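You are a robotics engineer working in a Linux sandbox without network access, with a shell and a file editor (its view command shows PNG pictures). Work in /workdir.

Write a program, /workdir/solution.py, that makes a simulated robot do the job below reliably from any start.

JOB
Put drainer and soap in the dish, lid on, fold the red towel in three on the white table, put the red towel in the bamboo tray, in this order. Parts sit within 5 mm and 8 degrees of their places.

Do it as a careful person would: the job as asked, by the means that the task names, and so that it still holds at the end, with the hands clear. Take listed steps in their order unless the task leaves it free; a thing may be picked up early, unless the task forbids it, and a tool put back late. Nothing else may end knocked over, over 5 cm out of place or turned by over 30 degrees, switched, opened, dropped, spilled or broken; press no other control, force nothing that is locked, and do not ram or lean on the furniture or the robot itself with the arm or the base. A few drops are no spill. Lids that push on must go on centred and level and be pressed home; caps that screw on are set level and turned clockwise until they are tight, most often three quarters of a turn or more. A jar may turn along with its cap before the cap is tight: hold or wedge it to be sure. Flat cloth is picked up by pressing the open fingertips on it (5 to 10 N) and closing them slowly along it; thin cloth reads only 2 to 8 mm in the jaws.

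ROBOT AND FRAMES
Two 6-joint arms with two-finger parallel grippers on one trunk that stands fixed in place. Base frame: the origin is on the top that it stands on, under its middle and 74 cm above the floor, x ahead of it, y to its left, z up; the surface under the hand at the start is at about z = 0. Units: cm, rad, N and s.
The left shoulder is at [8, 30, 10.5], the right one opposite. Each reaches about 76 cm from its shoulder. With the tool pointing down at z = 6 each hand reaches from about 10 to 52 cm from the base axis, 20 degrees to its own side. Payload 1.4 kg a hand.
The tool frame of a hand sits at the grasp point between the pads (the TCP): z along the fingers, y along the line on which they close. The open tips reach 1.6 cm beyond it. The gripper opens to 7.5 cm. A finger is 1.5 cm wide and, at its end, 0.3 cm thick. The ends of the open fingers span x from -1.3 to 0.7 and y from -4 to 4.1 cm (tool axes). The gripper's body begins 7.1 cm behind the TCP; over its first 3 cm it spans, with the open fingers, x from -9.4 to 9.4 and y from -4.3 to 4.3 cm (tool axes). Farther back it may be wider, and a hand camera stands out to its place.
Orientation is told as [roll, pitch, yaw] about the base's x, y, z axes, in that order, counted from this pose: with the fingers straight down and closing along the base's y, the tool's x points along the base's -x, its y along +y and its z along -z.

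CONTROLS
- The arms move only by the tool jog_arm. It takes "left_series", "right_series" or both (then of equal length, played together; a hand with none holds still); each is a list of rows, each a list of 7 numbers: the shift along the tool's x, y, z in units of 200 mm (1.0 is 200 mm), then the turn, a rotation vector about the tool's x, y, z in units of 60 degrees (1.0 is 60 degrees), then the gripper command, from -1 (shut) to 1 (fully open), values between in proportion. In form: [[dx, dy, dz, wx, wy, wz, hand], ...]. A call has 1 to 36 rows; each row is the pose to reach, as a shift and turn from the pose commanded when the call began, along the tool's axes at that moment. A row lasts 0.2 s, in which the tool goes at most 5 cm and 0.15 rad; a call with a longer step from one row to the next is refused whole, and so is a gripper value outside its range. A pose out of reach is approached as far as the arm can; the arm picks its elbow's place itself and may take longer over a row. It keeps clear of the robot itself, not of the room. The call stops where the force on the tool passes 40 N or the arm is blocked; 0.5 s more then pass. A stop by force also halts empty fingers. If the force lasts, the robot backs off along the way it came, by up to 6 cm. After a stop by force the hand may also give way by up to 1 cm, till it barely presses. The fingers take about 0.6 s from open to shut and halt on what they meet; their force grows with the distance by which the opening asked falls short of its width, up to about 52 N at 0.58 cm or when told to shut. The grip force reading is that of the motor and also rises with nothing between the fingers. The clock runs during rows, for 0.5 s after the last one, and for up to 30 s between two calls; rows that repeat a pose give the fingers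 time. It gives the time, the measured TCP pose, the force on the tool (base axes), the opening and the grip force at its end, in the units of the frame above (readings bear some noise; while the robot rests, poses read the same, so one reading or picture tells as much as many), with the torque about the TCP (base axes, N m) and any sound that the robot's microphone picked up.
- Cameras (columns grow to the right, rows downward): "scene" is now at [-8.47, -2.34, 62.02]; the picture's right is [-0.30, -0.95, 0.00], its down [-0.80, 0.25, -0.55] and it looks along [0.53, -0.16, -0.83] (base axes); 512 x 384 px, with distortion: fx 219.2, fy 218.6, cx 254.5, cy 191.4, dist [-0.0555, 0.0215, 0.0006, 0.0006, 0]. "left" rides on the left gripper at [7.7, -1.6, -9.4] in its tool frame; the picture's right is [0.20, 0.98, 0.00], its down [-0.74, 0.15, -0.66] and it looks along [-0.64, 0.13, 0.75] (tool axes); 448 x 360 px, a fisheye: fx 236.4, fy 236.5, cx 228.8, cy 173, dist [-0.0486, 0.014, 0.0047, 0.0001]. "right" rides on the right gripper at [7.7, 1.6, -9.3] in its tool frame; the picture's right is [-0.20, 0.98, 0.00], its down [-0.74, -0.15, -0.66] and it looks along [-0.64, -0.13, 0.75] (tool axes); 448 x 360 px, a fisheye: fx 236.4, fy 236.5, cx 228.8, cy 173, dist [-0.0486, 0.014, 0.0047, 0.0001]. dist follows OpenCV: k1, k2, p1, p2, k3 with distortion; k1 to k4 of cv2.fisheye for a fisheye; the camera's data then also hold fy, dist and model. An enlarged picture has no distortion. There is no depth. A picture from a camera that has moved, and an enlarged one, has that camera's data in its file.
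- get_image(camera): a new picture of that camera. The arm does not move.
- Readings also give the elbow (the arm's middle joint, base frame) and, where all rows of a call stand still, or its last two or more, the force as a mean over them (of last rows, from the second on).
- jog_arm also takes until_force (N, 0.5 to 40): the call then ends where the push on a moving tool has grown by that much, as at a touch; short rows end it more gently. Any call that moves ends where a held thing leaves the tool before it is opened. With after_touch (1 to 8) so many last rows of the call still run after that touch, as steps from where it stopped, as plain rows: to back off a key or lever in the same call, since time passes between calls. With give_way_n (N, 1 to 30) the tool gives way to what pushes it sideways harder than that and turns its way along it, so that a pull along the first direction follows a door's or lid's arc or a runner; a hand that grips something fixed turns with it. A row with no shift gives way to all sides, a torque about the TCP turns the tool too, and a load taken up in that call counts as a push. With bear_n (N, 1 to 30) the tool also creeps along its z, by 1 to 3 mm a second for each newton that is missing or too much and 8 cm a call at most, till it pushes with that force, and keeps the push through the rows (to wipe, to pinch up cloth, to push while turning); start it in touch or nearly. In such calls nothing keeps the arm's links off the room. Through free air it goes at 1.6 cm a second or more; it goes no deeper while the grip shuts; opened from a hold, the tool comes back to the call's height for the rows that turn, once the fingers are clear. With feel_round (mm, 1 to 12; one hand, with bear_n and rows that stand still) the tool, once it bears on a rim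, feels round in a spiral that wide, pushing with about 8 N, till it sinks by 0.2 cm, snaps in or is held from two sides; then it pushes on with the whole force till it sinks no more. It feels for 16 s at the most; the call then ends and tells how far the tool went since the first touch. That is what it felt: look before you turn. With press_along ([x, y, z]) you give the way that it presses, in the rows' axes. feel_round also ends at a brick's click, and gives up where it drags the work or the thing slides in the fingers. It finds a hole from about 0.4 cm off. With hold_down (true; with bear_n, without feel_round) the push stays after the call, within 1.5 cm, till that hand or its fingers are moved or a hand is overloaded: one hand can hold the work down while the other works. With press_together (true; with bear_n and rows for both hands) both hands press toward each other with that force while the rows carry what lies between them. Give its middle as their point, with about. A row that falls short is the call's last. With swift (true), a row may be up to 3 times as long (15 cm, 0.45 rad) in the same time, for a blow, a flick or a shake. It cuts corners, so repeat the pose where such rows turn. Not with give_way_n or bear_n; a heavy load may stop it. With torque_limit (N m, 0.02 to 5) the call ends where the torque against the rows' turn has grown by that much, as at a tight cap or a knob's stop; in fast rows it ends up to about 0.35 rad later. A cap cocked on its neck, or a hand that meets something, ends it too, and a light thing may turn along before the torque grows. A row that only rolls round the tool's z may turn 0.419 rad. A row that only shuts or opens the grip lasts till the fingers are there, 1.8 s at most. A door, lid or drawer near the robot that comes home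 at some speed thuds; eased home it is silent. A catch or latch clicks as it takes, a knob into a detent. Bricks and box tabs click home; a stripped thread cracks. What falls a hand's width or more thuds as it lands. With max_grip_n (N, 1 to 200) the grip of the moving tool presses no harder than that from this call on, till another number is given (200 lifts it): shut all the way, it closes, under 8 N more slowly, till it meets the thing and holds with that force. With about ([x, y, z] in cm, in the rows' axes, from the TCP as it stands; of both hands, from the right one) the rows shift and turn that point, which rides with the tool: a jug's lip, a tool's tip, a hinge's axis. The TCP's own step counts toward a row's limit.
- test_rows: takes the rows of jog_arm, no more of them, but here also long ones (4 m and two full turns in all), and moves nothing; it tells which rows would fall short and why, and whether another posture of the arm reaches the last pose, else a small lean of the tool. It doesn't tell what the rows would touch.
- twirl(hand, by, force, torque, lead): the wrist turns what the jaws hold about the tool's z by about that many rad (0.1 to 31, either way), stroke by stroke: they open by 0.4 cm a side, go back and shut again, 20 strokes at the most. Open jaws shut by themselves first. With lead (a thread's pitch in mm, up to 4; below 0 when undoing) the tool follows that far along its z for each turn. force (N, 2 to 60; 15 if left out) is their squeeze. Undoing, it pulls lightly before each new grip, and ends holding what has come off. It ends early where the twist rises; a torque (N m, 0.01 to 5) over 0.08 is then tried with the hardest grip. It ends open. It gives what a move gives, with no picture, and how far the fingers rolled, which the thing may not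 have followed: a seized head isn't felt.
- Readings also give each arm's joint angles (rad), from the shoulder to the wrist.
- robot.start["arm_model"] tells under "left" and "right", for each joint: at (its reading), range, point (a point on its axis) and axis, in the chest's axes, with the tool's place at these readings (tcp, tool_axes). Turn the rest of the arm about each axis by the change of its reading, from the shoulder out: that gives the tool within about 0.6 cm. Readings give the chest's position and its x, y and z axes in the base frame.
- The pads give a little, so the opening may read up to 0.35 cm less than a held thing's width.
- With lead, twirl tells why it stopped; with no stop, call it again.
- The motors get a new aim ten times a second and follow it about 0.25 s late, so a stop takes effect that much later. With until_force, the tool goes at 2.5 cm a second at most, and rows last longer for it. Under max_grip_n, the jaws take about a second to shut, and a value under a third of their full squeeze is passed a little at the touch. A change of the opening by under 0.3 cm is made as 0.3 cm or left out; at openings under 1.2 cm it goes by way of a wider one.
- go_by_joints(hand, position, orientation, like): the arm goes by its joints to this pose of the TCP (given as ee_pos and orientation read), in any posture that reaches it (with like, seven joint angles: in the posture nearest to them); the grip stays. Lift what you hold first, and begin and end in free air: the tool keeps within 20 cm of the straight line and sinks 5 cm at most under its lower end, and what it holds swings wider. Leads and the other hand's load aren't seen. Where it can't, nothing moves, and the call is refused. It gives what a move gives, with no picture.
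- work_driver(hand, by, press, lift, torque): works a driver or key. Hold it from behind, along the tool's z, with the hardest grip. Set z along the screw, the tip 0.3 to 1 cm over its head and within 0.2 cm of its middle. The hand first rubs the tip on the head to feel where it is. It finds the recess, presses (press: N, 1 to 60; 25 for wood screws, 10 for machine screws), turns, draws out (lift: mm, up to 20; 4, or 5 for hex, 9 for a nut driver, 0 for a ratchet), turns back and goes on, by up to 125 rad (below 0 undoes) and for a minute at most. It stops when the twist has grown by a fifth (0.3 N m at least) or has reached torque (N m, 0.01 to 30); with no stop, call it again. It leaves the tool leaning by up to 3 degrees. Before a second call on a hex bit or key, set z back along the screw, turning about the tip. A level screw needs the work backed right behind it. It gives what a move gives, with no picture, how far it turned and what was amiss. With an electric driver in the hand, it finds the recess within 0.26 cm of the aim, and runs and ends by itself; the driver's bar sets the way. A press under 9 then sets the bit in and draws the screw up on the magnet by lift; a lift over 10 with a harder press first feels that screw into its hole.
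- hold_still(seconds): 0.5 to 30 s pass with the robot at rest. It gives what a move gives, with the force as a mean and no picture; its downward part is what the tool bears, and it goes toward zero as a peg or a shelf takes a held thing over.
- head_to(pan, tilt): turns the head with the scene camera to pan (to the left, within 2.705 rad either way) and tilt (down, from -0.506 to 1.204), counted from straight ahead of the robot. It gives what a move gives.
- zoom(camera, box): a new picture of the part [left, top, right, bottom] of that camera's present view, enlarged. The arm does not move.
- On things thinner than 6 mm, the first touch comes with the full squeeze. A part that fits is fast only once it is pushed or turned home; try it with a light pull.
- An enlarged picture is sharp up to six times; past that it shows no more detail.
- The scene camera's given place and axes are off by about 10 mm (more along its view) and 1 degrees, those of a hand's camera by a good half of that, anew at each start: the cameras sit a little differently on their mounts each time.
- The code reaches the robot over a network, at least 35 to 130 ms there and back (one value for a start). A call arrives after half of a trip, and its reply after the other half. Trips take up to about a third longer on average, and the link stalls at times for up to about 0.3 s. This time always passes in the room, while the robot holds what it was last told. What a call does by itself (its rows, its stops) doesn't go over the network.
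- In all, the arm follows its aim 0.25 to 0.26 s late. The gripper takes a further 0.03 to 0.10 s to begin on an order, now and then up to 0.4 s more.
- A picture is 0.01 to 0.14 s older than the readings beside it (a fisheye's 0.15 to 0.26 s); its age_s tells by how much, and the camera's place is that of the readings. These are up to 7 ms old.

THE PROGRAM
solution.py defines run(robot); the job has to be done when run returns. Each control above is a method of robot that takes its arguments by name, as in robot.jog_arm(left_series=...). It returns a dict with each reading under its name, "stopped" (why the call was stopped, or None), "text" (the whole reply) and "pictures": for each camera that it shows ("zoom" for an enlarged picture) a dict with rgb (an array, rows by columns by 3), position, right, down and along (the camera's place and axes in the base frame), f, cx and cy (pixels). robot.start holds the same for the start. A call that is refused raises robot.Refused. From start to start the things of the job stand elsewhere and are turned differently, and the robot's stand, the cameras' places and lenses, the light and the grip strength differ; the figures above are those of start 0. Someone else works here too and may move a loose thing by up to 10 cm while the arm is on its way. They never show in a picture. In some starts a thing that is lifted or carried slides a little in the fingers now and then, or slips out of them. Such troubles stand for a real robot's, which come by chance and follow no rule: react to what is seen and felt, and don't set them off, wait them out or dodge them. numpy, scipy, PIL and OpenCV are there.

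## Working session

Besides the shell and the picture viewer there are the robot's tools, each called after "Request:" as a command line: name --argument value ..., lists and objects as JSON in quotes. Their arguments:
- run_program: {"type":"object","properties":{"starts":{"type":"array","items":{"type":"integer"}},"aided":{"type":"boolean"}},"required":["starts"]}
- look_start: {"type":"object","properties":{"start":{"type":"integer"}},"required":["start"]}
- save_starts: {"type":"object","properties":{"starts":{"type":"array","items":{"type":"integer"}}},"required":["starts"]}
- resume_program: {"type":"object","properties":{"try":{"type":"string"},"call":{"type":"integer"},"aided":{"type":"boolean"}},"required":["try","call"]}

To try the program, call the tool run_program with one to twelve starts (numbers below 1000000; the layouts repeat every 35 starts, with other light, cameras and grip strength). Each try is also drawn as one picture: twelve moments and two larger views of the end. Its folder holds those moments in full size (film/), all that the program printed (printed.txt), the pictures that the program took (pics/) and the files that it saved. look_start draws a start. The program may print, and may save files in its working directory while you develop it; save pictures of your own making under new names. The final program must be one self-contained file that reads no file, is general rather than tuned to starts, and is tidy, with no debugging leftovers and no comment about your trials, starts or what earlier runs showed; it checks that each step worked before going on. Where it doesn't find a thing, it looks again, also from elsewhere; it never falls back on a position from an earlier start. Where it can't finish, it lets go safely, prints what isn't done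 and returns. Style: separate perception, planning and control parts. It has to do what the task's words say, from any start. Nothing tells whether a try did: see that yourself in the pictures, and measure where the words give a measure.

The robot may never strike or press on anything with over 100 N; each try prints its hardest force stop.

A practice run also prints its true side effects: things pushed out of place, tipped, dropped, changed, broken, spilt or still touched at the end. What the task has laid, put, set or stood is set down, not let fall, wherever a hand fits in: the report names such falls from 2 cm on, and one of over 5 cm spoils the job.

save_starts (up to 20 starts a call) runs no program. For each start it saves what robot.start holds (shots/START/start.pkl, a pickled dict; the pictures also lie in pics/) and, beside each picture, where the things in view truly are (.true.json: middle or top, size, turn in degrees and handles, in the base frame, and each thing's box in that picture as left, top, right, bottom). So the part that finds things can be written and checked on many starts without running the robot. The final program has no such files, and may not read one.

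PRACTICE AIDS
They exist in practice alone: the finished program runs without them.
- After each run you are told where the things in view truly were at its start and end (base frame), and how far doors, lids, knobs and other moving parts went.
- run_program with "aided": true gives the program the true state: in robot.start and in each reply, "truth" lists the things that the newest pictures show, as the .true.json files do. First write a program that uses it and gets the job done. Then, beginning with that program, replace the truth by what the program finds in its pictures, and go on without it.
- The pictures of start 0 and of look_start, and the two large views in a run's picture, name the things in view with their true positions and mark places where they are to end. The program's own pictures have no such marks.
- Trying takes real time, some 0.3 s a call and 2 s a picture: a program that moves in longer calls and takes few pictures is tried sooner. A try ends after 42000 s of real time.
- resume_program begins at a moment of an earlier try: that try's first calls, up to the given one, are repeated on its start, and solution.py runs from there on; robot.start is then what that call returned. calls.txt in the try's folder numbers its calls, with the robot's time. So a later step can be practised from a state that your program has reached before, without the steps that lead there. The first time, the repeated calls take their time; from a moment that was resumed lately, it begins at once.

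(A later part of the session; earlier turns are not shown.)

View /workdir/dev/t.png

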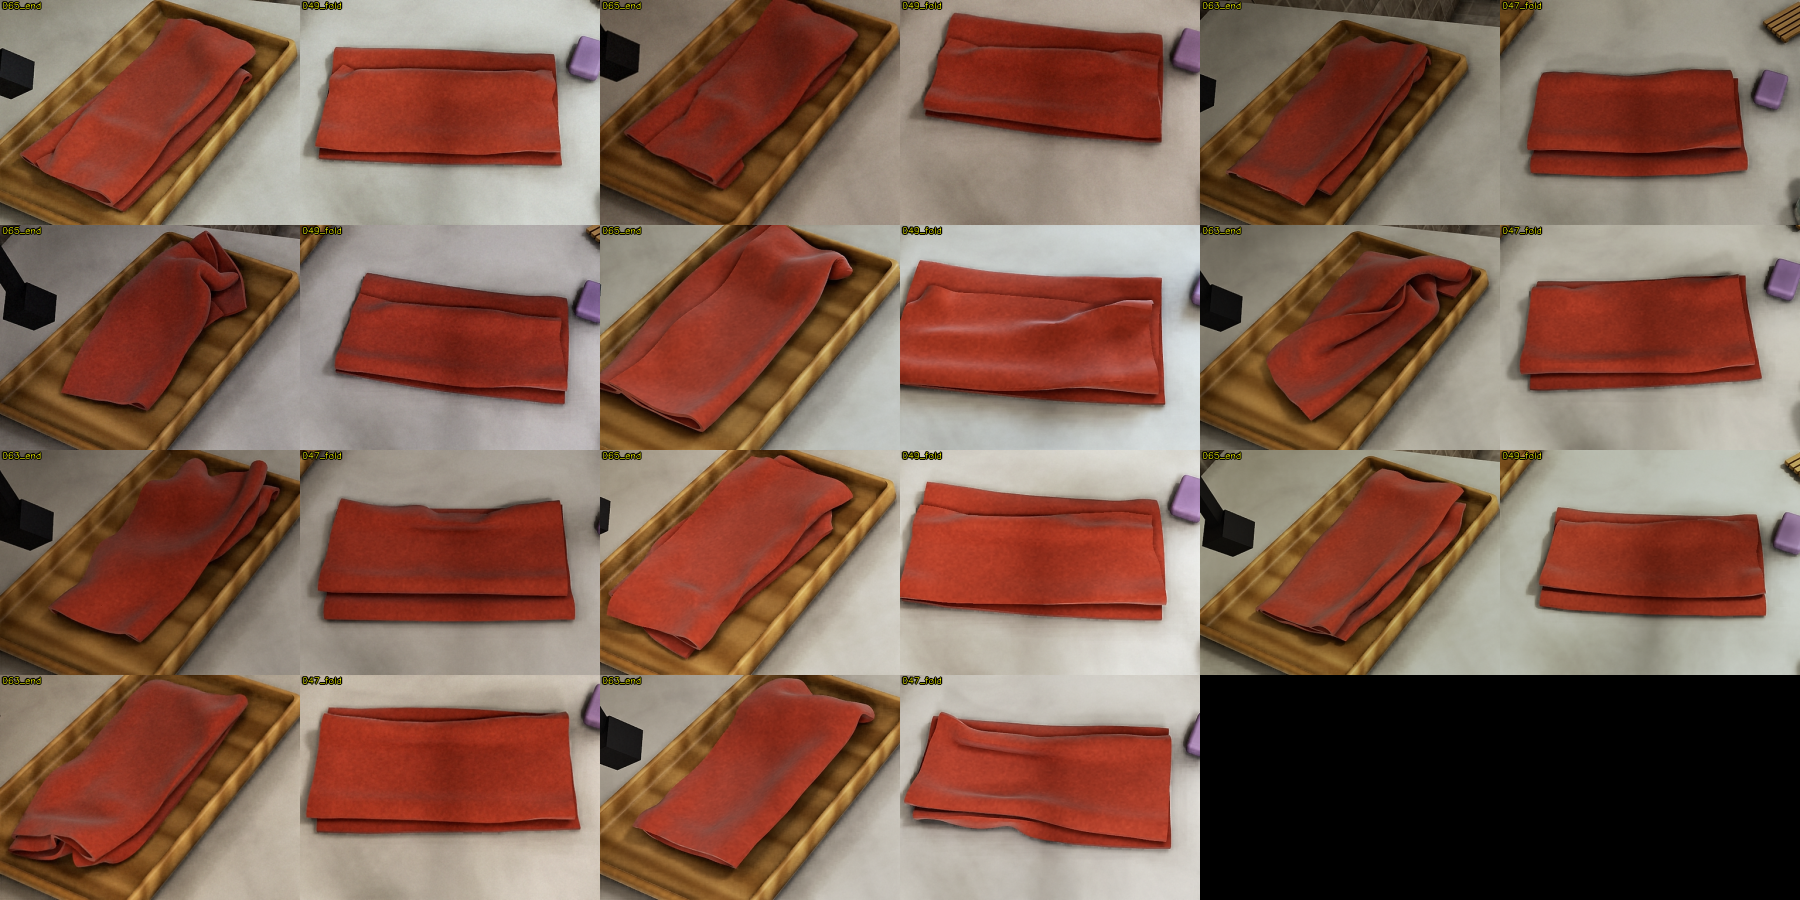

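```bash
cd /workdir && tail -12 runs/017_start127/out.txt | cut -c1-200; tail -5 runs/017_start127/printed.txt | cut -c1-200; for s in 92 232 372; do grep -E " (fold|end|z0|flat0|bottom) " runs/017_start$s/out.txt | cut -c1-250; done; cat dev/src/*.py
```

```text
         ~^^^^^^^
  File "solution.py", line 871, in run
    Rs,xy=pinch2(robot,a,eyes,cor,v,tag='p1'); note('spacing',np.linalg.norm(xy['left']-xy['right']))
          ~~~~~~^^^^^^^^^^^^^^^^^^^^^^^^^^^^^
  File "solution.py", line 774, in pinch2
    Rs[h],yaw,t=pinch_pose(h,xy,close,azp(h,xy)); note(h,'pinch',xy,'yaw',yaw,'tilt',t)
                ~~~~~~~~~~^^^^^^^^^^^^^^^^^^^^^^
  File "solution.py", line 884, in pinch_pose
    return best[1:]
           ~~~~^^^^
TypeError: 'NoneType' object is not subscriptable

22 36s/284 flat0 [[48.40,-14.10,0.30],[51.70,15.30,0.30],[21.30,11.80,2.20],[23.40,-7.10,1.50]] 0.67 5.00
37 58s/436 z0 [[39.00,-11.00,36.50],[40.70,17.70,34.90],[28.30,16.30,0.30],[28.60,-12.70,0.30]] 0.33 36.90
37 58s/436 bottom [28.45,1.8] 0.01
47 77s/559 fold [[43.70,-11.80,0.40],[44.00,16.20,0.30],[28.60,16.30,0.30],[28.60,-12.70,0.30]] 0.37 3.10
63 107s/803 end [[64.10,39.50,1.90],[37.40,50.90,0.90],[35.30,38.40,0.90],[59.00,26.50,0.90]] 0.33 4.90
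22 36s/288 flat0 [[50.20,-15.40,0.30],[53.50,14.20,0.30],[19.60,14.20,2.40],[22.90,-7.90,1.90]] 0.71 4.80
37 56s/429 z0 [[39.10,-10.90,36.60],[40.30,17.90,35.30],[23.30,16.50,0.30],[24.70,-13.00,0.30]] 0.39 37.00
37 56s/429 bottom [24.0,1.75] 0.05
47 76s/554 fold [[39.50,-11.10,3.00],[38.20,17.40,2.00],[23.40,16.50,0.30],[24.70,-13.00,0.30]] 0.37 3.90
63 106s/772 end [[58.60,30.40,2.20],[43.60,48.20,1.70],[50.60,39.50,0.90],[55.20,25.10,0.90]] 0.30 7.30
22 37s/312 flat0 [[50.00,-14.20,0.30],[52.70,15.50,0.30],[21.60,11.70,1.60],[23.00,-8.00,1.60]] 0.69 5.00
37 58s/450 z0 [[39.30,-11.00,36.50],[40.30,17.80,35.00],[23.20,15.90,0.30],[23.70,-13.30,0.30]] 0.40 36.90
37 58s/450 bottom [23.45,1.3] 0.02
47 77s/573 fold [[38.10,-12.70,2.70],[37.50,16.30,1.80],[23.40,16.00,0.30],[23.70,-13.30,0.30]] 0.36 3.40
63 108s/840 end [[64.10,41.70,0.90],[36.50,50.70,1.00],[33.30,41.80,1.00],[57.00,28.80,0.90]] 0.33 5.50
"""Assemble the soap dish, fold the towel in three and lay it in the tray.

Lengths are in cm and angles in rad, in the robot's base frame. A pose is a pair (position, rotation matrix).
The file has five parts: geometry, control, perception, planning and the job itself.
"""
import itertools
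from dataclasses import dataclass, field, replace

import cv2
import numpy as np
from scipy import ndimage
from scipy.optimize import least_squares
from scipy.spatial.transform import Rotation

HANDS = ("left", "right")
SIDE = {"left": 1.0, "right": -1.0}
UP = np.array([0.0, 0.0, 1.0])


class Failed(Exception):
    """A step did not work out."""


# ======================================================================================================================
# Geometry and the model of the arms
# ======================================================================================================================

DOWN = np.diag([-1.0, 1.0, -1.0])
OPEN = 7.5
TIP = np.array([0.1, 0.0, 1.6])
SHOULDER_HEIGHT, SHOULDER_OUT = 10.48, 2.0
UPPER_ARM, FOREARM, WRIST, ELBOW_BEND = 26.4, 25.23, 7.4, 0.2403
WRIST_TO_TCP = np.array([4.41, 0.0, 16.63])
LIMITS = np.array([[-2.58, 3.02], [-1.536, 2.059], [0.5, 3.054], [-1.536, 1.536], [0.035, 3.107], [-2.059, 2.059]])
DEAD_BAND = np.array([0.006, 0.013, 0.010, 0.011, 0.002, 0.006])
PARKED = np.array([0.0, -0.5, 1.55, 0.9, np.pi / 2, 0.0])
POLE_RADIUS = 2.2

# Spheres that cover an arm: link (0 base, 1 upper arm, 2 forearm, 3 wrist, 4 tool), place in its frame, radius.
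ARM_SPHERES = np.array([
    [0, 0, 0, 2, 6], [0, 0, 0, 6, 5.9], [0, 1.9, 0, 9.1, 5.9], [0, 0, 7, 0, 3], [0, 1.3, -7.7, 1.1, 4.7],
    [1, 0, 0, 5.5, 4.8], [1, 0, 0, 14, 3.6], [1, 0, 0, 21, 4.4], [1, 0, 0, 26.4, 5],
    [2, -3, -1.5, 6, 4.3], [2, -2.1, 0.5, 12, 3], [2, -2, 0.5, 17, 2.8], [2, -1.8, 0.5, 22, 2.6],
    [3, -0.6, -1, -0.4, 3.5], [3, -0.6, -1, 5.6, 3], [3, -7.4, 0, 7.2, 3.1],
    [4, -4.4, 0, -14.3, 3.2], [4, -4.4, 0, -10, 3.2], [4, -8.4, 4, -8.5, 2], [4, -8.4, -4, -8.5, 2],
    [4, -0.8, 3.3, -8.3, 1.9], [4, -0.8, -3.3, -8.3, 1.9], [4, 3.5, -0.8, -10.5, 1.3], [4, 7.9, -1.7, -10.5, 2.2]])
LINK = ARM_SPHERES[:, 0].astype(int)
RADII = ARM_SPHERES[:, 4]
OWN_BODY = np.flatnonzero((LINK == 0) | ((LINK == 1) & (ARM_SPHERES[:, 3] < 18)))
OWN_HAND = np.flatnonzero(LINK >= 3)


def turn_about(axis, angle):
    """Rotation matrices about a base axis (0, 1, 2) for an angle or an array of them."""
    angle = np.asarray(angle, float)
    first, second = (axis + 1) % 3, (axis + 2) % 3
    out = np.zeros(angle.shape + (3, 3))
    out[..., axis, axis] = 1.0
    out[..., first, first] = out[..., second, second] = np.cos(angle)
    out[..., second, first] = np.sin(angle)
    out[..., first, second] = -np.sin(angle)
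    return out


def rotation_vector(rot):
    return Rotation.from_matrix(rot).as_rotvec()


def rotation_matrix(vector):
    return Rotation.from_rotvec(vector).as_matrix()


def unit(vector):
    return np.asarray(vector, float) / np.linalg.norm(vector, axis=-1, keepdims=True)


def heading(vector):
    return np.arctan2(vector[..., 1], vector[..., 0])


def direction(angle):
    return np.stack([np.cos(angle), np.sin(angle)], -1)


def normal(vector):
    """A plane vector turned left by a right angle."""
    return np.stack([-vector[..., 1], vector[..., 0]], -1)


def wrap(angle, period=2 * np.pi):
    return (angle + period / 2) % period - period / 2


def at_height(xy, z):
    xy = np.asarray(xy, float)[..., :2]
    return np.concatenate([xy, np.broadcast_to(z, xy.shape[:-1])[..., None]], -1)


def tool_axes(yaw, tilt=0.0, toward=None):
    """The fingers down and turned by yaw, then swung up by tilt so that they point to the heading `toward`."""
    toward = yaw if toward is None else toward
    return turn_about(2, toward) @ turn_about(1, -np.asarray(tilt)) @ turn_about(2, np.asarray(yaw) - toward) @ DOWN


def blend(first, second, share):
    """The pose that lies this share of the way from the first to the second."""
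    turn = rotation_vector(first[1].T @ second[1])
    return first[0] + (second[0] - first[0]) * share, first[1] @ rotation_matrix(turn * share)


def tip_of(pose):
    """The point between the fingertips."""
    return pose[0] + pose[1] @ TIP


def tcp_for(tip, rot):
    return np.asarray(tip, float) - rot @ TIP


def arm_base(hand):
    return np.array([6.0, 30.0 * SIDE[hand], 0.0])


def bearing(hand, point):
    return heading(np.asarray(point, float)[..., :2] - arm_base(hand)[:2])


def link_frames(hand, joints):
    """Origins and axes of the five links, the tool last, for one set of joint angles or an array of them."""
    q = np.moveaxis(np.asarray(joints, float), -1, 0)
    base = turn_about(2, -SIDE[hand] * q[0])
    upper = base @ turn_about(1, q[1])
    fore = base @ turn_about(1, q[1] + q[2] - ELBOW_BEND)
    wrist = base @ turn_about(1, q[1] + q[2] + q[3])
    tool = wrist @ turn_about(0, -SIDE[hand] * (q[4] - np.pi / 2)) @ turn_about(2, -SIDE[hand] * q[5])
    shoulder = arm_base(hand) + SHOULDER_HEIGHT * UP + SHOULDER_OUT * base[..., 0]
    elbow = shoulder + UPPER_ARM * upper[..., 2]
    hinge = elbow + FOREARM * fore[..., 2]
    tcp = hinge + WRIST * wrist[..., 2] + tool @ WRIST_TO_TCP
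    origins = np.stack([np.broadcast_to(arm_base(hand), tcp.shape), shoulder, elbow, hinge, tcp], -2)
    return origins, np.stack([base, upper, fore, wrist, tool], -3)


def forward(hand, joints):
    origins, axes = link_frames(hand, joints)
    return origins[..., 4, :], axes[..., 4, :, :]


def inverse(hand, position, rot):
    """Joint angles (elbow up) for one pose or an array of them; NaN where the arm is too short."""
    wrist = position - rot @ WRIST_TO_TCP - arm_base(hand) - SHOULDER_HEIGHT * UP
    azimuth = heading(wrist)
    local = turn_about(2, -azimuth) @ rot
    pitch = np.arctan2(local[..., 0, 2], local[..., 2, 2]) % (2 * np.pi)
    sideways = -np.arcsin(np.clip(local[..., 1, 2], -1, 1))
    roll = np.arctan2(local[..., 1, 0], local[..., 1, 1])
    out = np.hypot(wrist[..., 0], wrist[..., 1]) - SHOULDER_OUT - WRIST * np.sin(pitch)
    up = wrist[..., 2] - WRIST * np.cos(pitch)
    cosine = (out ** 2 + up ** 2 - UPPER_ARM ** 2 - FOREARM ** 2) / (2 * UPPER_ARM * FOREARM)
    cosine = np.where(np.abs(cosine) <= 1, cosine, np.nan)
    elbow = np.arccos(cosine)
    shoulder = np.arctan2(out, up) - np.arctan2(FOREARM * np.sin(elbow), UPPER_ARM + FOREARM * cosine)
    return np.stack([-SIDE[hand] * azimuth, shoulder, elbow + ELBOW_BEND, pitch - shoulder - elbow - ELBOW_BEND,
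                     np.pi / 2 - SIDE[hand] * sideways, -SIDE[hand] * roll], -1)


def joint_room(joints):
    """How far the joints are from their nearest end; negative where the pose is out of reach."""
    return np.nan_to_num(np.minimum(joints - LIMITS[:, 0], LIMITS[:, 1] - joints).min(-1), nan=-1.0)


def arm_spheres(hand, joints, opening=0.0):
    """Centres and radii of spheres that cover the arm; the last eight are the fingers, the very last two their tips."""
    origins, axes = link_frames(hand, np.nan_to_num(joints))
    half = opening / 2
    fingers = np.array([[x, side * (half + y), z, radius] for x, y, z, radius in
                        ((-2.6, 1.0, -5.5, 1.7), (-1.5, 0.7, -3.0, 1.3), (-0.7, 0.4, -0.8, 1.0), (-0.3, 0.1, 0.9, 0.7))
                        for side in (-1, 1)])
    places = np.vstack([ARM_SPHERES[:, 1:4] * [1, SIDE[hand], 1], fingers[:, :3]])
    links = np.append(LINK, [4] * len(fingers))
    centres = origins[..., links, :] + np.einsum("...kab,kb->...ka", axes[..., links, :, :], places)
    return centres, np.append(RADII, fingers[:, 3])


def sphere_gap(first, second):
    distance = np.linalg.norm(first[0][..., :, None, :] - second[0][..., None, :, :], axis=-1)
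    return (distance - first[1][:, None] - second[1]).min((-1, -2))


def own_gap(spheres):
    """The least gap between an arm's hand and its own base, and between the arm and the camera pole."""
    centres, radii = spheres
    hand = np.append(OWN_HAND, np.arange(len(RADII), len(radii)))
    to_base = sphere_gap((centres[..., hand, :], radii[hand]), (centres[..., OWN_BODY, :], radii[OWN_BODY]))
    pole = np.where(centres[..., 2] - radii < 4, 5.0, POLE_RADIUS)
    return np.minimum(to_base, (np.hypot(centres[..., 0], centres[..., 1]) - radii - pole).min(-1))


# ======================================================================================================================
# Control
# ======================================================================================================================

class Arms:
    """Moves the arms along paths of poses and keeps track of the pose and opening that each one was last told."""

    ROWS, ROW_SHIFT, ROW_TURN = 36, 4.9, 0.147
    SWING = np.array([0.7, 1, 1, 1, 1, 0.7])

    def __init__(self, robot):
        self.robot = robot
        self.reading = robot.start
        self.aim = {hand: self.pose(hand) for hand in HANDS}
        self.opening = {hand: OPEN if self.width(hand) > 1 else 0.0 for hand in HANDS}

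    def pose(self, hand):
        turned = Rotation.from_euler("xyz", self.reading[f"{hand}_orientation"]).as_matrix()
        return np.array(self.reading[f"{hand}_ee_pos"], float), turned @ DOWN

    def joints(self, hand):
        return np.delete(self.reading[f"{hand}_joint angles"], 2)

    def width(self, hand):
        return self.reading[f"{hand}_width"]

    def call(self, control, **arguments):
        reply = getattr(self.robot, control)(**arguments)
        if "left_ee_pos" in reply:
            self.reading = reply
        return reply

    def steps(self, paths, shift, turn):
        """Cuts paths of equal length into rows that both hands can play together."""
        rows = {hand: [] for hand in paths}
        last = {hand: (*self.aim[hand], self.opening[hand]) for hand in paths}
        for points in zip(*paths.values()):
            goals = {hand: (np.asarray(p[0], float), p[1], p[2] if len(p) > 2 else last[hand][2])
                     for hand, p in zip(paths, points)}
            count = max(max(np.linalg.norm(goal[0] - last[hand][0]) / shift,
                            np.linalg.norm(rotation_vector(last[hand][1].T @ goal[1])) / turn, 1)
                        for hand, goal in goals.items())
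            count = int(np.ceil(count))
            for hand, goal in goals.items():
                rows[hand] += [(*blend(last[hand], goal, (k + 1) / count), goal[2]) for k in range(count)]
            last = goals
        return rows

    def eased(self, hand, rows):
        """The rows with a start and a stop that take one swing of the hanging towel, and so don't set it swinging."""
        rows = [(*self.aim[hand], rows[0][2])] + rows
        progress = np.cumsum(np.convolve(np.ones(len(rows) - 1), self.SWING / self.SWING.sum()))
        index = np.minimum(progress.astype(int), len(rows) - 2)
        return [(*blend(rows[k], rows[k + 1], share), rows[k + 1][2]) for k, share in zip(index, progress - index)]

    def follow(self, paths, shift=ROW_SHIFT, turn=ROW_TURN, ease=False, **options):
        """Plays paths of (position, rotation[, opening]); tells whether they were played to the end."""
        rows = self.steps(paths, shift, turn)
        if ease:
            rows = {hand: self.eased(hand, series) for hand, series in rows.items()}
        for first in range(0, len(next(iter(rows.values()))), self.ROWS):
            chunk = {hand: series[first:first + self.ROWS] for hand, series in rows.items()}
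            before = {hand: self.joints(hand) for hand in chunk}
            series = {f"{hand}_series": [self.encode(hand, *row) for row in chunk[hand]] for hand in chunk}
            reply = self.call("jog_arm", **series, **options)
            cut_short = bool(reply["stopped"]) or "out of reach" in reply["text"]
            for hand in chunk:
                if not cut_short:
                    self.aim[hand], self.opening[hand] = chunk[hand][-1][:2], chunk[hand][-1][2]
                elif "on the row's line" in (reply["stopped"] or ""):
                    self.rest_on_path(hand, [(*self.aim[hand], self.opening[hand])] + chunk[hand])
                else:
                    self.opening[hand] = chunk[hand][0][2]
                    self.resync(hand, before[hand])
            if cut_short:
                return False
        return True

    def encode(self, hand, position, rot, opening):
        start, axes = self.aim[hand]
        row = [*(axes.T @ (position - start) / 20), *(rotation_vector(axes.T @ rot) / (np.pi / 3)),
               np.clip(2 * opening / OPEN - 1, -1, 1)]
        return [float(value) for value in row]

    def rest_on_path(self, hand, rows):
        """After a touch the command lies on the path, as far along as the tool got."""
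        points = [(*blend(a, b, share), b[2]) for a, b in zip(rows, rows[1:]) for share in np.linspace(0, 1, 8)]
        nearest = min(points, key=lambda point: np.linalg.norm(point[0] - self.pose(hand)[0]))
        self.aim[hand], self.opening[hand] = nearest[:2], nearest[2]

    def resync(self, hand, earlier_joints):
        """Works out the command from the readings: a joint trails it by its friction, the way that it last moved."""
        joints = self.joints(hand)
        self.aim[hand] = forward(hand, joints + DEAD_BAND * np.clip((joints - earlier_joints) / 0.01, -1, 1))

    def go(self, goals, **options):
        return self.follow({hand: [goal] for hand, goal in goals.items()}, **options)

    def shift(self, hand, by, **options):
        return self.go({hand: (self.aim[hand][0] + by, self.aim[hand][1])}, **options)

    def set_jaws(self, hands, opening, **options):
        return self.go({hand: (*self.aim[hand], opening) for hand in hands}, **options)

    def overshoot(self, hand, pose):
        """The command that brings the readings to this pose in spite of the joints' friction."""
        joints = inverse(hand, np.asarray(pose[0], float), pose[1])
        if joint_room(joints) < 0:
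            raise Failed(f"the {hand} hand cannot reach its aim")
        return (*forward(hand, joints + DEAD_BAND * np.clip((joints - self.joints(hand)) / 0.004, -1, 1)), *pose[2:])

    def settle(self, goals, shift=2.0, **options):
        """A short, straight move that ends with the readings, rather than the command, at the goals."""
        return self.go({hand: self.overshoot(hand, goal) for hand, goal in goals.items()}, shift=shift, **options)


# ======================================================================================================================
# Perception: cameras and colours
# ======================================================================================================================

@dataclass
class View:
    """A picture with its camera. The columns of `axes` are the picture's right, its down and the line of sight."""
    rgb: np.ndarray
    position: np.ndarray
    axes: np.ndarray
    matrix: np.ndarray
    distortion: np.ndarray
    fisheye: bool

    @classmethod
    def of(cls, picture):
        matrix = np.array([[picture["f"], 0, picture["cx"]], [0, picture.get("fy", picture["f"]), picture["cy"]],
                           [0, 0, 1.0]])
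        axes = Rotation.from_matrix(np.array([picture["right"], picture["down"], picture["along"]]).T).as_matrix()
        return cls(np.asarray(picture["rgb"]), np.array(picture["position"], float), axes, matrix,
                   np.array(picture.get("dist", np.zeros(5)), float), picture.get("model") == "fisheye")

    def moved(self, correction):
        """The same picture from a camera that is shifted and turned by six numbers in its own axes."""
        return replace(self, position=self.position + self.axes @ correction[:3],
                       axes=self.axes @ rotation_matrix(correction[3:]))

    def project(self, points):
        local = (np.asarray(points, float) - self.position) @ self.axes
        across = np.maximum(np.hypot(local[..., 0], local[..., 1]), 1e-9)
        if self.fisheye:
            angle = np.arctan2(across, local[..., 2])
            flat = local[..., :2] * (angle * np.polyval([*self.distortion[::-1], 1], angle ** 2) / across)[..., None]
        else:
            k1, k2, p1, p2, k3 = self.distortion
            x, y = np.moveaxis(local[..., :2] / np.maximum(local[..., 2:], 1e-3), -1, 0)
            r2 = x * x + y * y
            gain = np.polyval([k3, k2, k1, 1], np.minimum(r2, 3.0))
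            flat = np.stack([x * gain + 2 * p1 * x * y + p2 * (r2 + 2 * x * x),
                             y * gain + 2 * p2 * x * y + p1 * (r2 + 2 * y * y)], -1)
        return flat * self.matrix[[0, 1], [0, 1]] + self.matrix[:2, 2]

    def rays(self, pixels):
        pixels = np.asarray(pixels, float)
        flat = (pixels - self.matrix[:2, 2]) / self.matrix[[0, 1], [0, 1]]
        if self.fisheye:
            angle = radius = np.maximum(np.linalg.norm(flat, axis=-1, keepdims=True), 1e-9)
            for _ in range(6):
                angle = radius / np.polyval([*self.distortion[::-1], 1], angle ** 2)
            local = np.concatenate([flat / radius * np.sin(angle), np.cos(angle)], -1)
        else:
            if self.distortion.any():
                flat = cv2.undistortPoints(pixels.reshape(-1, 1, 2), self.matrix, self.distortion).reshape(flat.shape)
            local = unit(at_height(flat, 1.0))
        return local @ self.axes.T

    def on_plane(self, pixels, height):
        """Where the pixels' rays meet the level plane at this height."""
        rays = self.rays(pixels)
        return self.position + rays * ((height - self.position[2]) / np.minimum(rays[..., 2], -1e-3))[..., None]

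    def sees(self, points, border=2):
        pixels = self.project(points)
        ahead = (np.asarray(points, float) - self.position) @ self.axes[:, 2] > 0.5
        return ahead & np.all((pixels >= border) & (pixels < np.array(self.rgb.shape[1::-1]) - 1 - border), -1)


def sample(image, pixels):
    """Interpolated values of an image at an array of pixel places."""
    pixels = np.asarray(pixels, np.float32)
    grid = pixels.reshape(-1, pixels.shape[-2], 2) if pixels.ndim > 1 else pixels.reshape(1, 1, 2)
    values = cv2.remap(image, grid, None, cv2.INTER_LINEAR, borderMode=cv2.BORDER_REPLICATE)
    return values.reshape(pixels.shape[:-1] + image.shape[2:])


# Hue, how far it may stray (degrees) and the least saturation of each material, after white balance.
COLOURS = {"red": (6, 14, 0.38), "wood": (35, 13, 0.36), "teal": (176, 30, 0.12), "purple": (276, 42, 0.12)}
FINGERTIP = np.array([0.48, 0.17, 1.6])


def white_point(rgb):
    """The colour of the bright, nearly grey surfaces in a picture, with a mean of one."""
    pixels = rgb[::3, ::3].reshape(-1, 3).astype(np.float32)
    high, low = pixels.max(1), pixels.min(1)
    pixels = pixels[(high < 250) & (low > 0.55 * high) & (low > 40)]
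    if len(pixels) < 200:
        return None
    pixels = pixels[pixels.sum(1) >= np.percentile(pixels.sum(1), 60)]
    return np.median(pixels / pixels.mean(1, keepdims=True), 0)


def balanced(rgb, white):
    """The picture as floats without its colour cast; burnt-out pixels stay white."""
    rgb = rgb.astype(np.float32)
    burnt = np.clip((rgb.max(-1, keepdims=True) - 240) / 15, 0, 1) * (rgb.min(-1, keepdims=True) > 190)
    return (rgb / white * (1 - burnt) + rgb.max(-1, keepdims=True) * burnt).astype(np.float32) / 255


def colour_mask(rgb, material):
    hue, spread, saturation = COLOURS[material]
    hsv = cv2.cvtColor(cv2.GaussianBlur(rgb, (0, 0), 0.8), cv2.COLOR_RGB2HSV)
    return (np.abs(wrap(hsv[..., 0] - hue, 360)) < spread) & (hsv[..., 1] > saturation) & \
        (hsv[..., 1] * hsv[..., 2] > 0.045)


def fingertips(pose, opening):
    """The two corners of the fingers that stand out farthest in the hand's own picture."""
    return pose[0] + (FINGERTIP + [0, opening / 2, 0]) * [[1, -1, 1], [1, 1, 1]] @ pose[1].T


def find_fingertip(brightness, guess):
    """The apex of the dark finger that reaches up to about this pixel, or None where the contrast is poor."""
    zoom, (left, top) = 4, np.round(guess).astype(int) - (28, 24)
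    window = cv2.resize(brightness[top:top + 64, left:left + 56], None, fx=zoom, fy=zoom, interpolation=cv2.INTER_CUBIC)
    dark, bright = np.percentile(window, 6), np.percentile(window[:40 * zoom], 30)
    if bright < 1.7 * dark + 0.06:
        return None
    labels, _ = ndimage.label(window < (1.2 * dark + 0.8 * bright) / 2)
    at_foot = np.bincount(labels[-1], minlength=2)[1:]
    rows, columns = np.nonzero(labels == at_foot.argmax() + 1)
    if not at_foot.any() or rows.min() == 0:
        return None
    apex = rows < rows.min() + 2 * zoom
    return (np.array([columns[apex].mean(), rows.min()]) + 0.5) / zoom - 0.5 + (left, top)


def mount_correction(view, tips, brightness):
    """The shift of a hand's camera that puts the fingertips where its picture shows them, or None."""
    found = [find_fingertip(brightness, pixel) for pixel in view.project(tips)]
    if any(pixel is None for pixel in found):
        return None
    spread = np.array([0.3, 0.3, 0.75, 0.008, 0.008, 0.008])
    fit = least_squares(lambda x: np.append((view.moved(x * spread).project(tips) - found).ravel() / 0.5, x), np.zeros(6))
    return fit.x * spread if fit.cost < 14 else None


class Eyes:
    """Takes pictures, and gives them free of colour cast and with the cameras' places corrected."""

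    def __init__(self, arms):
        self.arms = arms
        self.white = {camera: np.ones(3) for camera in ("scene", *HANDS)}
        self.correction = {camera: np.zeros(6) for camera in self.white}
        self.mounts = {hand: [] for hand in HANDS}
        for camera, picture in arms.reading.get("pictures", {}).items():
            self.develop(camera, picture)

    def develop(self, camera, picture):
        view = View.of(picture)
        white = white_point(view.rgb)
        if white is not None:
            self.white[camera] = white
        view.rgb = balanced(view.rgb, self.white[camera])
        if camera in HANDS and self.arms.opening[camera] == OPEN and len(self.mounts[camera]) < 5:
            tips = fingertips(self.arms.pose(camera), self.arms.width(camera))
            mount = mount_correction(view, tips, view.rgb.max(-1))
            if mount is not None:
                self.mounts[camera].append(mount)
                self.correction[camera] = np.median(self.mounts[camera], 0)
        return view.moved(self.correction[camera])

    def look(self, camera):
        return self.develop(camera, self.arms.call("get_image", camera=camera)["pictures"][camera])

    def enlarge(self, camera, whole, points):
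        """A close-up that holds these points; `whole` is a picture of that camera from where it is now."""
        pixels = whole.project(np.reshape(points, (-1, 3)))
        frame = np.array(whole.rgb.shape[1::-1], float)
        size = frame * np.clip((np.ptp(pixels, axis=0) / frame).max(), 1 / 6, 0.98)
        corner = np.clip((pixels.min(0) + pixels.max(0) - size) / 2, 0, frame - size - 0.01)
        reply = self.arms.call("zoom", camera=camera, box=[float(value) for value in (*corner, *(corner + size))])
        view = View.of(reply["pictures"]["zoom"])
        view.rgb = balanced(view.rgb, self.white[camera])
        turn = whole.axes @ rotation_matrix(-self.correction[camera][3:])
        return replace(view, position=whole.position, axes=whole.axes @ turn.T @ view.axes)


# ======================================================================================================================
# Perception: the towel
# ======================================================================================================================

CLOTH = 0.3


def square_grid(centre, half, step):
    line = np.arange(-half, half + step / 2, step)
    return np.asarray(centre, float)[:2] + np.stack(np.meshgrid(line, line), -1)


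def cloth_map(view, grid, height):
    """For points of a level plane: 1 where the picture shows the towel, -1 where something bright, else 0."""
    red = colour_mask(view.rgb, "red")
    brightness = view.rgb.max(-1)
    unknown = ndimage.binary_dilation(~red & (brightness < 0.3 * np.percentile(brightness, 90)), iterations=1)
    signs = np.where(red, 1.0, np.where(unknown, 0.0, -1.0)).astype(np.float32)
    points = at_height(grid, height)
    return sample(signs, view.project(points)) * view.sees(points).astype(np.float32)


def find_corner(view, guess, inward, height=CLOTH, reach=3.0):
    """The towel's corner near a guess: its tip, the heading that halves it and how well a wedge fits there (0 to 1)."""
    radius = 3.2

    def best_wedge(centre, reach, step, middles, spreads):
        grid, offsets = square_grid(centre, reach + radius, step), square_grid((0, 0), radius, step)
        signs, distance = cloth_map(view, grid, height), np.linalg.norm(offsets, axis=-1)
        fits = []
        for middle, spread in itertools.product(middles, spreads):
            beyond = np.abs(wrap(heading(offsets) - middle)) - spread
            band = (distance < radius) & (distance * np.sin(np.minimum(np.abs(beyond), np.pi / 2)) < 0.9)
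            inside, outside = band & (beyond < 0), band & (beyond > 0)
            wedge = (inside / inside.sum() - outside / outside.sum()).astype(np.float32) / 2
            _, score, _, (column, row) = cv2.minMaxLoc(cv2.matchTemplate(signs, wedge, cv2.TM_CCORR))
            fits.append((grid[row + len(offsets) // 2, column + len(offsets) // 2], middle, score))
        return max(fits, key=lambda fit: fit[2])

    tip, middle, _ = best_wedge(guess, reach, 0.2, inward + np.radians(np.arange(-36, 37, 9)), np.radians([38, 45]))
    return best_wedge(tip, 0.6, 0.1, middle + np.radians([-6, -3, 0, 3, 6]), np.radians([36, 41, 45, 50]))


# ======================================================================================================================
# Planning
# ======================================================================================================================

SWINGS = np.stack(np.meshgrid(np.arange(-1.68, 1.7, 0.12), np.arange(-1.2, 1.21, 0.15), np.arange(-0.8, 0.81, 0.2)),
                  -1).reshape(-1, 3)
SWUNG = turn_about(2, SWINGS[:, 2]) @ turn_about(1, SWINGS[:, 1]) @ turn_about(0, SWINGS[:, 0])


def steer(hand, start, tips, wanted, stiffness, others=None):
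    """Poses along a path of the fingertips that keep the arm in reach and clear, and that turn smoothly.

    Stiffness is the cost of leaving the wanted orientation about each of the tool's axes.
    """
    layers, last, total = [], Rotation.from_matrix(start).as_quat()[None], np.zeros(1)
    for index, (tip, rot, weights) in enumerate(zip(tips, wanted, stiffness)):
        options, cost = rot @ SWUNG, SWINGS ** 2 @ weights
        joints = inverse(hand, tcp_for(tip, options), options)
        keep = np.flatnonzero(joint_room(joints) > 0.08)
        keep = keep[np.argsort(cost[keep])[:500]]
        spheres = arm_spheres(hand, joints[keep])
        clear = (own_gap(spheres) > 1.5) & ((spheres[0][:, 9:-4, 2] - spheres[1][9:-4]).min(-1) > 1.0)
        if others is not None:
            clear &= sphere_gap(spheres, others[index]) > 1.5
        keep = keep[clear]
        if not len(keep):
            return None
        quats = Rotation.from_matrix(options[keep]).as_quat()
        through = total + (2 * np.arccos(np.clip(np.abs(quats @ last.T), 0, 1))) ** 2
        total, last = through.min(1) + cost[keep], quats
        layers.append((options[keep], through.argmin(1)))
    pick, chosen = total.argmin(), []
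    for options, came_from in reversed(layers):
        chosen.append(options[pick])
        pick = came_from[pick]
    return [(tcp_for(tip, rot), rot) for tip, rot in zip(tips, reversed(chosen))]


def resample(corners, counts):
    """Points along a polyline, so many to each leg; the first corner is left out."""
    corners = np.array(corners, float)
    return np.concatenate([np.linspace(a, b, n + 1)[1:] for a, b, n in zip(corners, corners[1:], counts)])
```

```bash
cd /workdir && cat dev/spy.py dev/lib.py dev/mk.sh dev/fake.py dev/exp/c2.py; cat shots/0/pics/000_scene.true.json | head -c 5000
```

```text
import os, pickle, time
class Spy:
    """dev only: logs every call."""
    def __init__(s, robot):
        s._r = robot; s.start = robot.start; s.Refused = robot.Refused; s.log = []; s.last = robot.start; s.t0 = time.time(); s.t = robot.start['time']
        s.out = open('out.txt', 'w'); s.truths = {t['name']: t for t in robot.start.get('truth', [])}
        global SPY; SPY = s
    def __getattr__(s, name):
        f = getattr(s._r, name)
        def g(**kw):
            r = f(**kw); s.last = r; s.t = r.get('time', s.t)
            for t in r.get('truth', []): s.truths[t['name']] = t
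            s.log.append((len(s.log) + 1, name, kw, r))
            odd = [l for l in r['text'].split('\n') if 'out of reach' in l]
            if r.get('stopped') or odd: note('!', name, (r.get('stopped') or '')[:110], odd or '')
            return r
        return g
    def save(s): pickle.dump((s.start, s.log), open('log.pkl', 'wb'))
    def truth(s, key): return next((t for n, t in s.truths.items() if key in n), None)
SPY = None
def _fmt(a):
    if isinstance(a, np.ndarray): return str(np.round(a, 2).tolist()).replace(' ', '')
    if isinstance(a, (float, np.floating)): return '%.2f' % a
    if isinstance(a, dict): return '{' + ','.join(f'{k}:{_fmt(v)}' for k, v in a.items()) + '}'
    if isinstance(a, (list, tuple)): return '[' + ','.join(_fmt(v) for v in a) + ']'
    return str(a)
def note(*a):
    if SPY is None: print(*map(_fmt, a)); return
    print(len(SPY.log), '%.0fs/%.0f' % (SPY.t, time.time() - SPY.t0), *map(_fmt, a), file=SPY.out, flush=True)
def start_number(): return int(os.getcwd().split('start')[-1].split('_')[0])
def guarded(f):
    def run(robot):
        import traceback
        robot = Spy(robot)
        try: f(robot)
        except Exception as e: note('CRASH' if not isinstance(e, Failed) else 'FAILED', traceback.format_exc()[-700:])
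        finally: robot.save()
    return run
import glob,pickle,json,sys,os
sys.path.insert(0,'/workdir/dev')
for _f in sorted(glob.glob('/workdir/dev/src/*.py')): exec(compile(open(_f).read(),_f,'exec'))
from tile import tile
np.set_printoptions(precision=2,suppress=True,linewidth=170)
def note(*a): pass
def shot(n):
    s=pickle.load(open(f'/workdir/shots/{n}/start.pkl','rb')); s['truth']=json.load(open(f'/workdir/shots/{n}/pics/000_scene.true.json'))['things']; return s
def rpose(r,h): return np.array(r[h+'_ee_pos']),Rotation.from_euler('xyz',r[h+'_orientation']).as_matrix()@DOWN
def bgr(v): return np.ascontiguousarray(v.rgb[...,::-1])
def dots(im,P,c=(0,255,255),r=1):
    for p in np.reshape(P,(-1,2)):
        if np.all(np.abs(p)<5000): cv2.circle(im,tuple((p*16).astype(int).tolist()),int(r*16),c,-1,cv2.LINE_AA,4)
def poly(im,P,c=(0,255,255),closed=True): cv2.polylines(im,[(np.clip(P,-3000,3000)*16).astype(np.int32)],closed,c,1,cv2.LINE_AA,4)
def label(im,t): cv2.putText(im,str(t),(3,14),0,0.5,(0,0,0),3); cv2.putText(im,str(t),(3,14),0,0.5,(0,255,255),1); return im
def show(ims,cols,w=None): cv2.imwrite('/workdir/dev/t.png',tile(ims,cols,w))
def runlog(d): return pickle.load(open(f'/workdir/runs/{d}/log.pkl','rb'))
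def find(T,key): return next((t for t in T if key in t['name'] and 'inside' not in t['name']),None)
#!/bin/bash
cd /workdir; cat dev/src/*.py dev/spy.py $(for x in "$@"; do echo dev/exp/$x.py; done) > solution.py && python3 -m py_compile solution.py
"""kinematic stand-in for the robot, to catch slips in the code before a real try"""
import pickle,sys,os,numpy as np,copy,time
src=open('/workdir/solution.py').read(); G={'__name__':'sol'}; exec(compile(src,'solution.py','exec'),G); globals().update({k:v for k,v in G.items() if not k.startswith('__')})
import json
class Fake:
    class Refused(Exception): pass
    def __init__(s,n):
        s.start=pickle.load(open(f'/workdir/shots/{n}/start.pkl','rb')); s.start['truth']=json.load(open(f'/workdir/shots/{n}/pics/000_scene.true.json'))['things']; s.r=dict(s.start); s.r['stopped']=None; s.r['text']=''
    def pose(s,h): return np.array(s.r[h+'_ee_pos']),Rotation.from_euler('xyz',s.r[h+'_orientation']).as_matrix()@DOWN
    def jog_arm(s,**kw):
        s.r=dict(s.r); n=0; Q={}
        for h in HANDS:
            rows=kw.get(h+'_series')
            if not rows: continue
            p0,R0=s.pose(h); assert len(rows)<=36; n=len(rows); Q[h]=[]; last=np.zeros(7)
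            for k,row in enumerate(np.array(rows)):
                assert np.linalg.norm(row[:3]-last[:3])*20<5.001; last=row
                p=p0+R0@row[:3]*20; R=R0@rotation_matrix(row[3:6]*np.pi/3); q=inverse(h,p,R); Q[h].append(q)
                if joint_room(q)<-0.03: print('SHORT',h,k,p.round(1),q.round(2))
            if 'bear_n' in kw: p=at_height(p,0.7)
            s.r[h+'_ee_pos']=p.tolist(); s.r[h+'_orientation']=Rotation.from_matrix(R@DOWN).as_euler('xyz').tolist(); s.r[h+'_joint angles']=np.insert(inverse(h,p,R),2,0).tolist(); s.r[h+'_width']=max((row[6]+1)*3.75,0.4)
        S=[arm_spheres(h,np.array(Q.get(h,[np.delete(s.r[h+'_joint angles'],2)]*n))) for h in HANDS]; g=[sphere_gap(*S).min(),own_gap(S[0]).min(),own_gap(S[1]).min()]
        if min(g)<1: print('GAP',np.round(g,1),'at',s.r['time'])
        s.r['time']+=0.2*n+0.5; return s.r
    def head_to(s,**kw): return s.r
    def get_image(s,camera):
        p=dict(s.start['pictures'][camera])
        if camera!='scene':
            p0=np.array(s.start[camera+'_ee_pos']); R0=Rotation.from_euler('xyz',s.start[camera+'_orientation']).as_matrix()@DOWN; p1,R1=s.pose(camera); M=R1@R0.T
            p['position']=p1+M@(np.array(p['position'])-p0)
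            for k in ('right','down','along'): p[k]=M@np.array(p[k])
        return dict(pictures={camera:p},text='',stopped=None)
    def zoom(s,camera,box): return dict(pictures={'zoom':s.start['pictures'][camera]},text='',stopped=None)
if __name__=='__main__':
    n=int(sys.argv[1]); d=f'/tmp/fake_start{n}'; os.makedirs(d,exist_ok=True); os.chdir(d); f=Fake(n%35)
    if len(sys.argv)>2: exec(sys.argv[2])
    G['run'](f); print(open('out.txt').read())
def look(robot,tag,X=(35,3,0),w=200):
    v=robot.get_image(camera='scene')['pictures']['scene'] if not hasattr(look,'v') else look.v; look.v=v
    d=np.array(X)-v['position']; cx=v['cx']+v['f']*(d@v['right'])/(d@v['along']); cy=v['cy']+v['f']*(d@v['down'])/(d@v['along'])
    cx=np.clip(cx,w/2+.01,511.9-w/2); cy=np.clip(cy,w*3/8+.01,383.9-w*3/8)
    r=robot.zoom(camera='scene',box=[float(cx-w/2),float(cy-w*3/8),float(cx+w/2),float(cy+w*3/8)])
    cv2.imwrite(f'{len(robot.log):03d}_{tag}.png',r['pictures']['zoom']['rgb'][...,::-1]); return corners(robot,tag)
def hcam(robot,h,tag):
    r=robot.get_image(camera=h); cv2.imwrite(f'{len(robot.log):03d}_{tag}_{h}.png',r['pictures'][h]['rgb'][...,::-1])
def corners(robot,tag):
    t=robot.truth('towel'); note(tag,t['own_corners'],t['lies_open'],t['top_z']); return np.array(t['own_corners'])
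def state(a,h,tag): note(tag,h,a.pose(h)[0],'err',a.pose(h)[0]-a.aim[h][0],'F',a.reading[h+'_wrist_force'],'w',a.width(h),a.reading[h+'_gripper_force'])
TIPO=np.array([0.1,0,1.6])
def tcp(tip,R): return np.asarray(tip,float)-R@TIPO
def tip_of(pose): return pose[0]+pose[1]@TIPO
def pinch_pose(h,xy,close,prefer):
    best=None
    for yaw in (close+np.pi/2,close-np.pi/2):
        for t in np.arange(-0.9,0.91,0.05):
            R=tool_axes(yaw,t); q=inverse(h,tcp([[*xy,-1.7],[*xy,4]],R),R[None].repeat(2,0))
            if joint_room(q).min()>0.06 and own_gap(arm_spheres(h,q,4.5)).min()>1.5:
                cost=abs(t)+0.3*abs(wrap(yaw-prefer))
                if best is None or cost<best[0]: best=(cost,R,yaw,t)
    return best[1:]
def carry(a,pts,Rend,wend=3.,opening=None,**kw):
    paths={}
    for h,P in pts.items():
        R0=a.aim[h][1]; n=len(P); W=[blend((P[0],R0),(P[0],Rend[h]),(k+1)/n)[1] for k in range(n)]
        paths[h]=steer_old(h,R0,P,W,[0.03]*(n-1)+[wend])
        if paths[h] is None: raise Failed(f'no path {h} {P.round(0).tolist()}')
        if opening is not None: paths[h]=[(*p,opening) for p in paths[h]]
    return a.follow(paths,**kw)
def spot(v,C,inward,turn):
    # turn=+1: the held edge lies to the left of the bisector
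    a=direction(inward+turn*np.pi/4); b=direction(inward-turn*np.pi/4); d=direction(inward)
    kind,w,u,t=v
    if kind=='A': return C+(u+w/2)*a+t*b,heading(a)
    if kind=='B': return C+(u+w/2)*b+t*a,heading(b)
    if kind=='C': return C+(u+w/2)*d,heading(d)
    if kind=='D': return C+u*d,heading(a-b)
def pinch(robot,a,eyes,cor,v,depth=1.9,tag='pinch',tries=3,exact=True):
    w=v[1]; Rs={}; cor=dict(cor); todo=list(cor)
    for attempt in range(tries):
        spec={h:spot(v,*cor[h]) for h in todo}
        for h,(xy,close) in spec.items():
            Rs[h],yaw,t=pinch_pose(h,xy,close,azp(h,xy)); note(h,'pinch',xy,'yaw',yaw,'tilt',t)
        if attempt==0: carry(a,{h:resample([a.aim[h][0],tcp([*spec[h][0],7],Rs[h])],[8]) for h in spec},Rs,opening=w)
        if exact:
            a.settle({h:(tcp([*spec[h][0],2.5],Rs[h]),Rs[h],w) for h in spec})
            for h in todo:
                tip,inw,sc=find_corner(eyes.look(h),*cor[h][:2])
                if sc>0.75: cor[h]=(tip,inw,cor[h][2])
                spec[h]=spot(v,*cor[h]); Rs[h]=pinch_pose(h,*spec[h],azp(h,spec[h][0]))[0]
        goal={h:spec[h][0].copy() for h in todo}; redo=list(todo)
        for k in range(3):
            a.follow({h:[(*a.overshoot(h,(tcp([*goal[h],z],Rs[h]),Rs[h]))[:2],w) for z in (1.5,1.5)]+[(a.overshoot(h,(tcp([*goal[h],1.5],Rs[h]),Rs[h]))[0]-[0,0,1.2+depth],Rs[h],w)] for h in redo},shift=1.2) if k==0 else a.follow({h:[(a.aim[h][0]+[0,0,depth+2.0],Rs[h]),(a.aim[h][0]+[*err[h],depth+2.0],Rs[h]),(a.aim[h][0]+[*err[h],0],Rs[h])] for h in redo},shift=1.5)
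            if not exact: break
            err={}
            for h in redo:
                t=tip_of(a.pose(h)); view=eyes.look(h); tip,inw,sc=find_corner(view,*cor[h][:2],height=t[2],reach=1.6); err[h]=spot(v,tip,inw,cor[h][2])[0]-t[:2]
                note(h,'pressed z',t[2],'Fz',a.reading[h+'_wrist_force'][2],'err',err[h],'sc',sc)
                if sc<0.6: err[h]*=0
                else: cor[h]=(tip,inw,cor[h][2])
            redo=[h for h in redo if np.linalg.norm(err[h])>0.4]
            if not redo: break
        for h in todo: hcam(robot,h,tag+'a'*(attempt+1))
        a.set_jaws(spec,0); ws={h:a.width(h) for h in spec}
        carry(a,{h:resample([a.aim[h][0],a.aim[h][0]+[0,0,depth+3.2]],[2]) for h in spec},Rs)
        for h in spec: note(h,'shut',ws[h],'lift',a.width(h),a.reading[h+'_gripper_force']); hcam(robot,h,tag+'b'*(attempt+1))
        todo=[h for h in todo if a.width(h)<0.15]
        if not todo: return Rs,{h:spot(v,*cor[h])[0] for h in cor}
        C=corners(robot,'missed')[:,:2]
        for h in todo: cor[h]=(min(C,key=lambda c:np.linalg.norm(c-cor[h][0])),*cor[h][1:])
    raise Failed('no pinch')
def azp(h,xy): return bearing(h,xy)*0.5
def park(a,hs=HANDS):
    a.follow({h:[forward(h,q) for q in np.linspace(inverse(h,*a.aim[h]),[0.,0.0,1.5,1.0,np.pi/2,0],8)[1:]] for h in hs})
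def release(robot,a,hs,away,tag,w=3.):
    a.set_jaws(hs,w)
    for h in hs: hcam(robot,h,tag)
    carry(a,{h:resample([a.aim[h][0],a.aim[h][0]+at_height(away,3),a.aim[h][0]+at_height(away,9)],[1,2]) for h in hs},{h:a.aim[h][1] for h in hs},wend=0.03)
    park(a,hs)
def two(yc,half,xz,counts,a): return {h:resample([a.aim[h][0]]+[[x,yc+SIDE[h]*half,z] for x,z in xz],counts) for h in HANDS}
def begin(robot):
    a=Arms(robot); eyes=Eyes(a); a.call('head_to',pan=0,tilt=0.95)
    a.go({h:(np.array([30,24.*SIDE[h],12]),tool_axes(-SIDE[h]*0.6,0.0)) for h in HANDS})
    for h in HANDS: eyes.look(h); note(h,eyes.mounts[h])
    return a,eyes
def flatten(robot,a,eyes,yc):
    C=corners(robot,'start')[:,:2]
    e=unit(C[2]-C[3]); n=normal(e); n*=np.sign(n[1])
    pinch(robot,a,eyes,{'right':(C[3],heading(e+n),-1),'left':(C[2],heading(-e+n*0.7),1)},('C',4.0,0.9,0),tag='p0')
    carry(a,two(yc,12.5,[(38,20),(58,47)],[8,8],a),{h:tool_axes(-SIDE[h]*0.3,1.4,-SIDE[h]*0.3) for h in HANDS},wend=0.1,shift=3)
    look(robot,'hang0',(58,yc,27),260)
    carry(a,two(yc,12.5,[(48,39),(19,10),(17,3)],[3,9,2],a),{h:tool_axes(-SIDE[h]*1.0,0.2) for h in HANDS},wend=0.1,shift=4)
    release(robot,a,HANDS,np.array([0.,0]),'r0')
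    return look(robot,'flat0')
def edge_corners(A):
    A=sorted(A,key=lambda p:-p[1]); e=unit(A[1]-A[0]); b=normal(e); b*=-np.sign(b[0])
    return {'left':(A[0],heading(e+b),1),'right':(A[1],heading(-e+b),-1)},b
def resumed(robot):
    a=Arms(robot); eyes=Eyes(a); a.set_jaws(HANDS,OPEN)
    for h in HANDS: eyes.look(h); note(h,eyes.mounts[h])
    return a,eyes
def let_go(robot,a,out,mode,w,tag):
    # out: hand -> outward unit vector
    R={h:a.aim[h][1] for h in out}; P={h:a.aim[h][0] for h in out}
    def at(h,d,z): return (tcp(at_height(tip_of(a.aim[h])[:2]+out[h]*d,z),R[h]),R[h])
    if mode=='press':
        a.go({h:at(h,0,-0.3) for h in out},shift=1.0); a.follow({h:[(*a.aim[h],w+0.6)] for h in out})
        a.follow({h:[at(h,0,3),at(h,0,8)] for h in out},shift=2.5)
    elif mode=='sweep':
        a.go({h:at(h,0,0.9) for h in out},shift=1.0); a.follow({h:[(*a.aim[h],1.6)] for h in out})
        for h in out: state(a,h,'open'); hcam(robot,h,tag)
        a.follow({h:[at(h,4,1.1),at(h,5,4),at(h,5,8)] for h in out},shift=1.2)
    else:
        a.set_jaws(out,w); a.follow({h:[at(h,1,4),at(h,1,8)] for h in out},shift=2.5)
    for h in out: hcam(robot,h,tag)
    park(a,list(out))
{"time_s": 0.0, "things": [{"name": "teal soap dish", "centre": [36.2, -34.8, 0.7], "size": [12.4, 9.2, 1.3], "yaw": 57.0, "tilt": 0, "foot_top_z": [0.0, 1.3], "box": [283, 157, 317, 180]}, {"name": "slatted soap drainer", "centre": [46.4, -19.6, 0.7], "size": [8.4, 5.2, 1.3], "yaw": 160.0, "tilt": 0, "foot_top_z": [0.0, 1.3], "box": [246, 149, 260, 166]}, {"name": "purple soap bar", "centre": [35.4, -11.2, 1.0], "size": [6.2, 4.0, 1.9], "yaw": -110.0, "tilt": 0, "foot_top_z": [0.0, 1.9], "box": [231, 179, 249, 191]}, {"name": "teal china lid", "centre": [18.6, -16.9, 3.2], "size": [11.4, 8.2, 6.3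], "yaw": -149.0, "tilt": 0, "foot_top_z": [0.0, 6.3], "box": [253, 201, 294, 241]}, {"name": "red towel", "centre": [43.0, 4.0, 1.8], "corners": [[26.3, 5.7, 1.8], [22.4, 2.6, 0.5], [48.8, -9.4, 0.3], [56.0, 10.4, 0.3]], "top_z": 5.8, "own_corners": [[56.0, 10.4, 0.3], [40.1, 10.7, 0.3], [22.4, 2.6, 0.5], [48.8, -9.4, 0.3]], "lies_open": 0.33, "box": [168, 152, 227, 229]}, {"name": "white table", "top": [31.8, 7.7, 0.0], "size": [138.0, 70.0], "yaw": 76.0}, {"name": "bamboo tray inside", "top": [47.2, 46.7, 0.6], "size": [23.0, 35.0], "yaw": 97.0}, {"name": "bamboo tray", "centre": [47.2, 46.7, 1.4], "size": [25.0, 37.0, 2.8], "yaw": 97.0, "tilt": 0, "foot_top_z": [0.0, 2.8], "box": [15, 156, 112, 267]}]}
```

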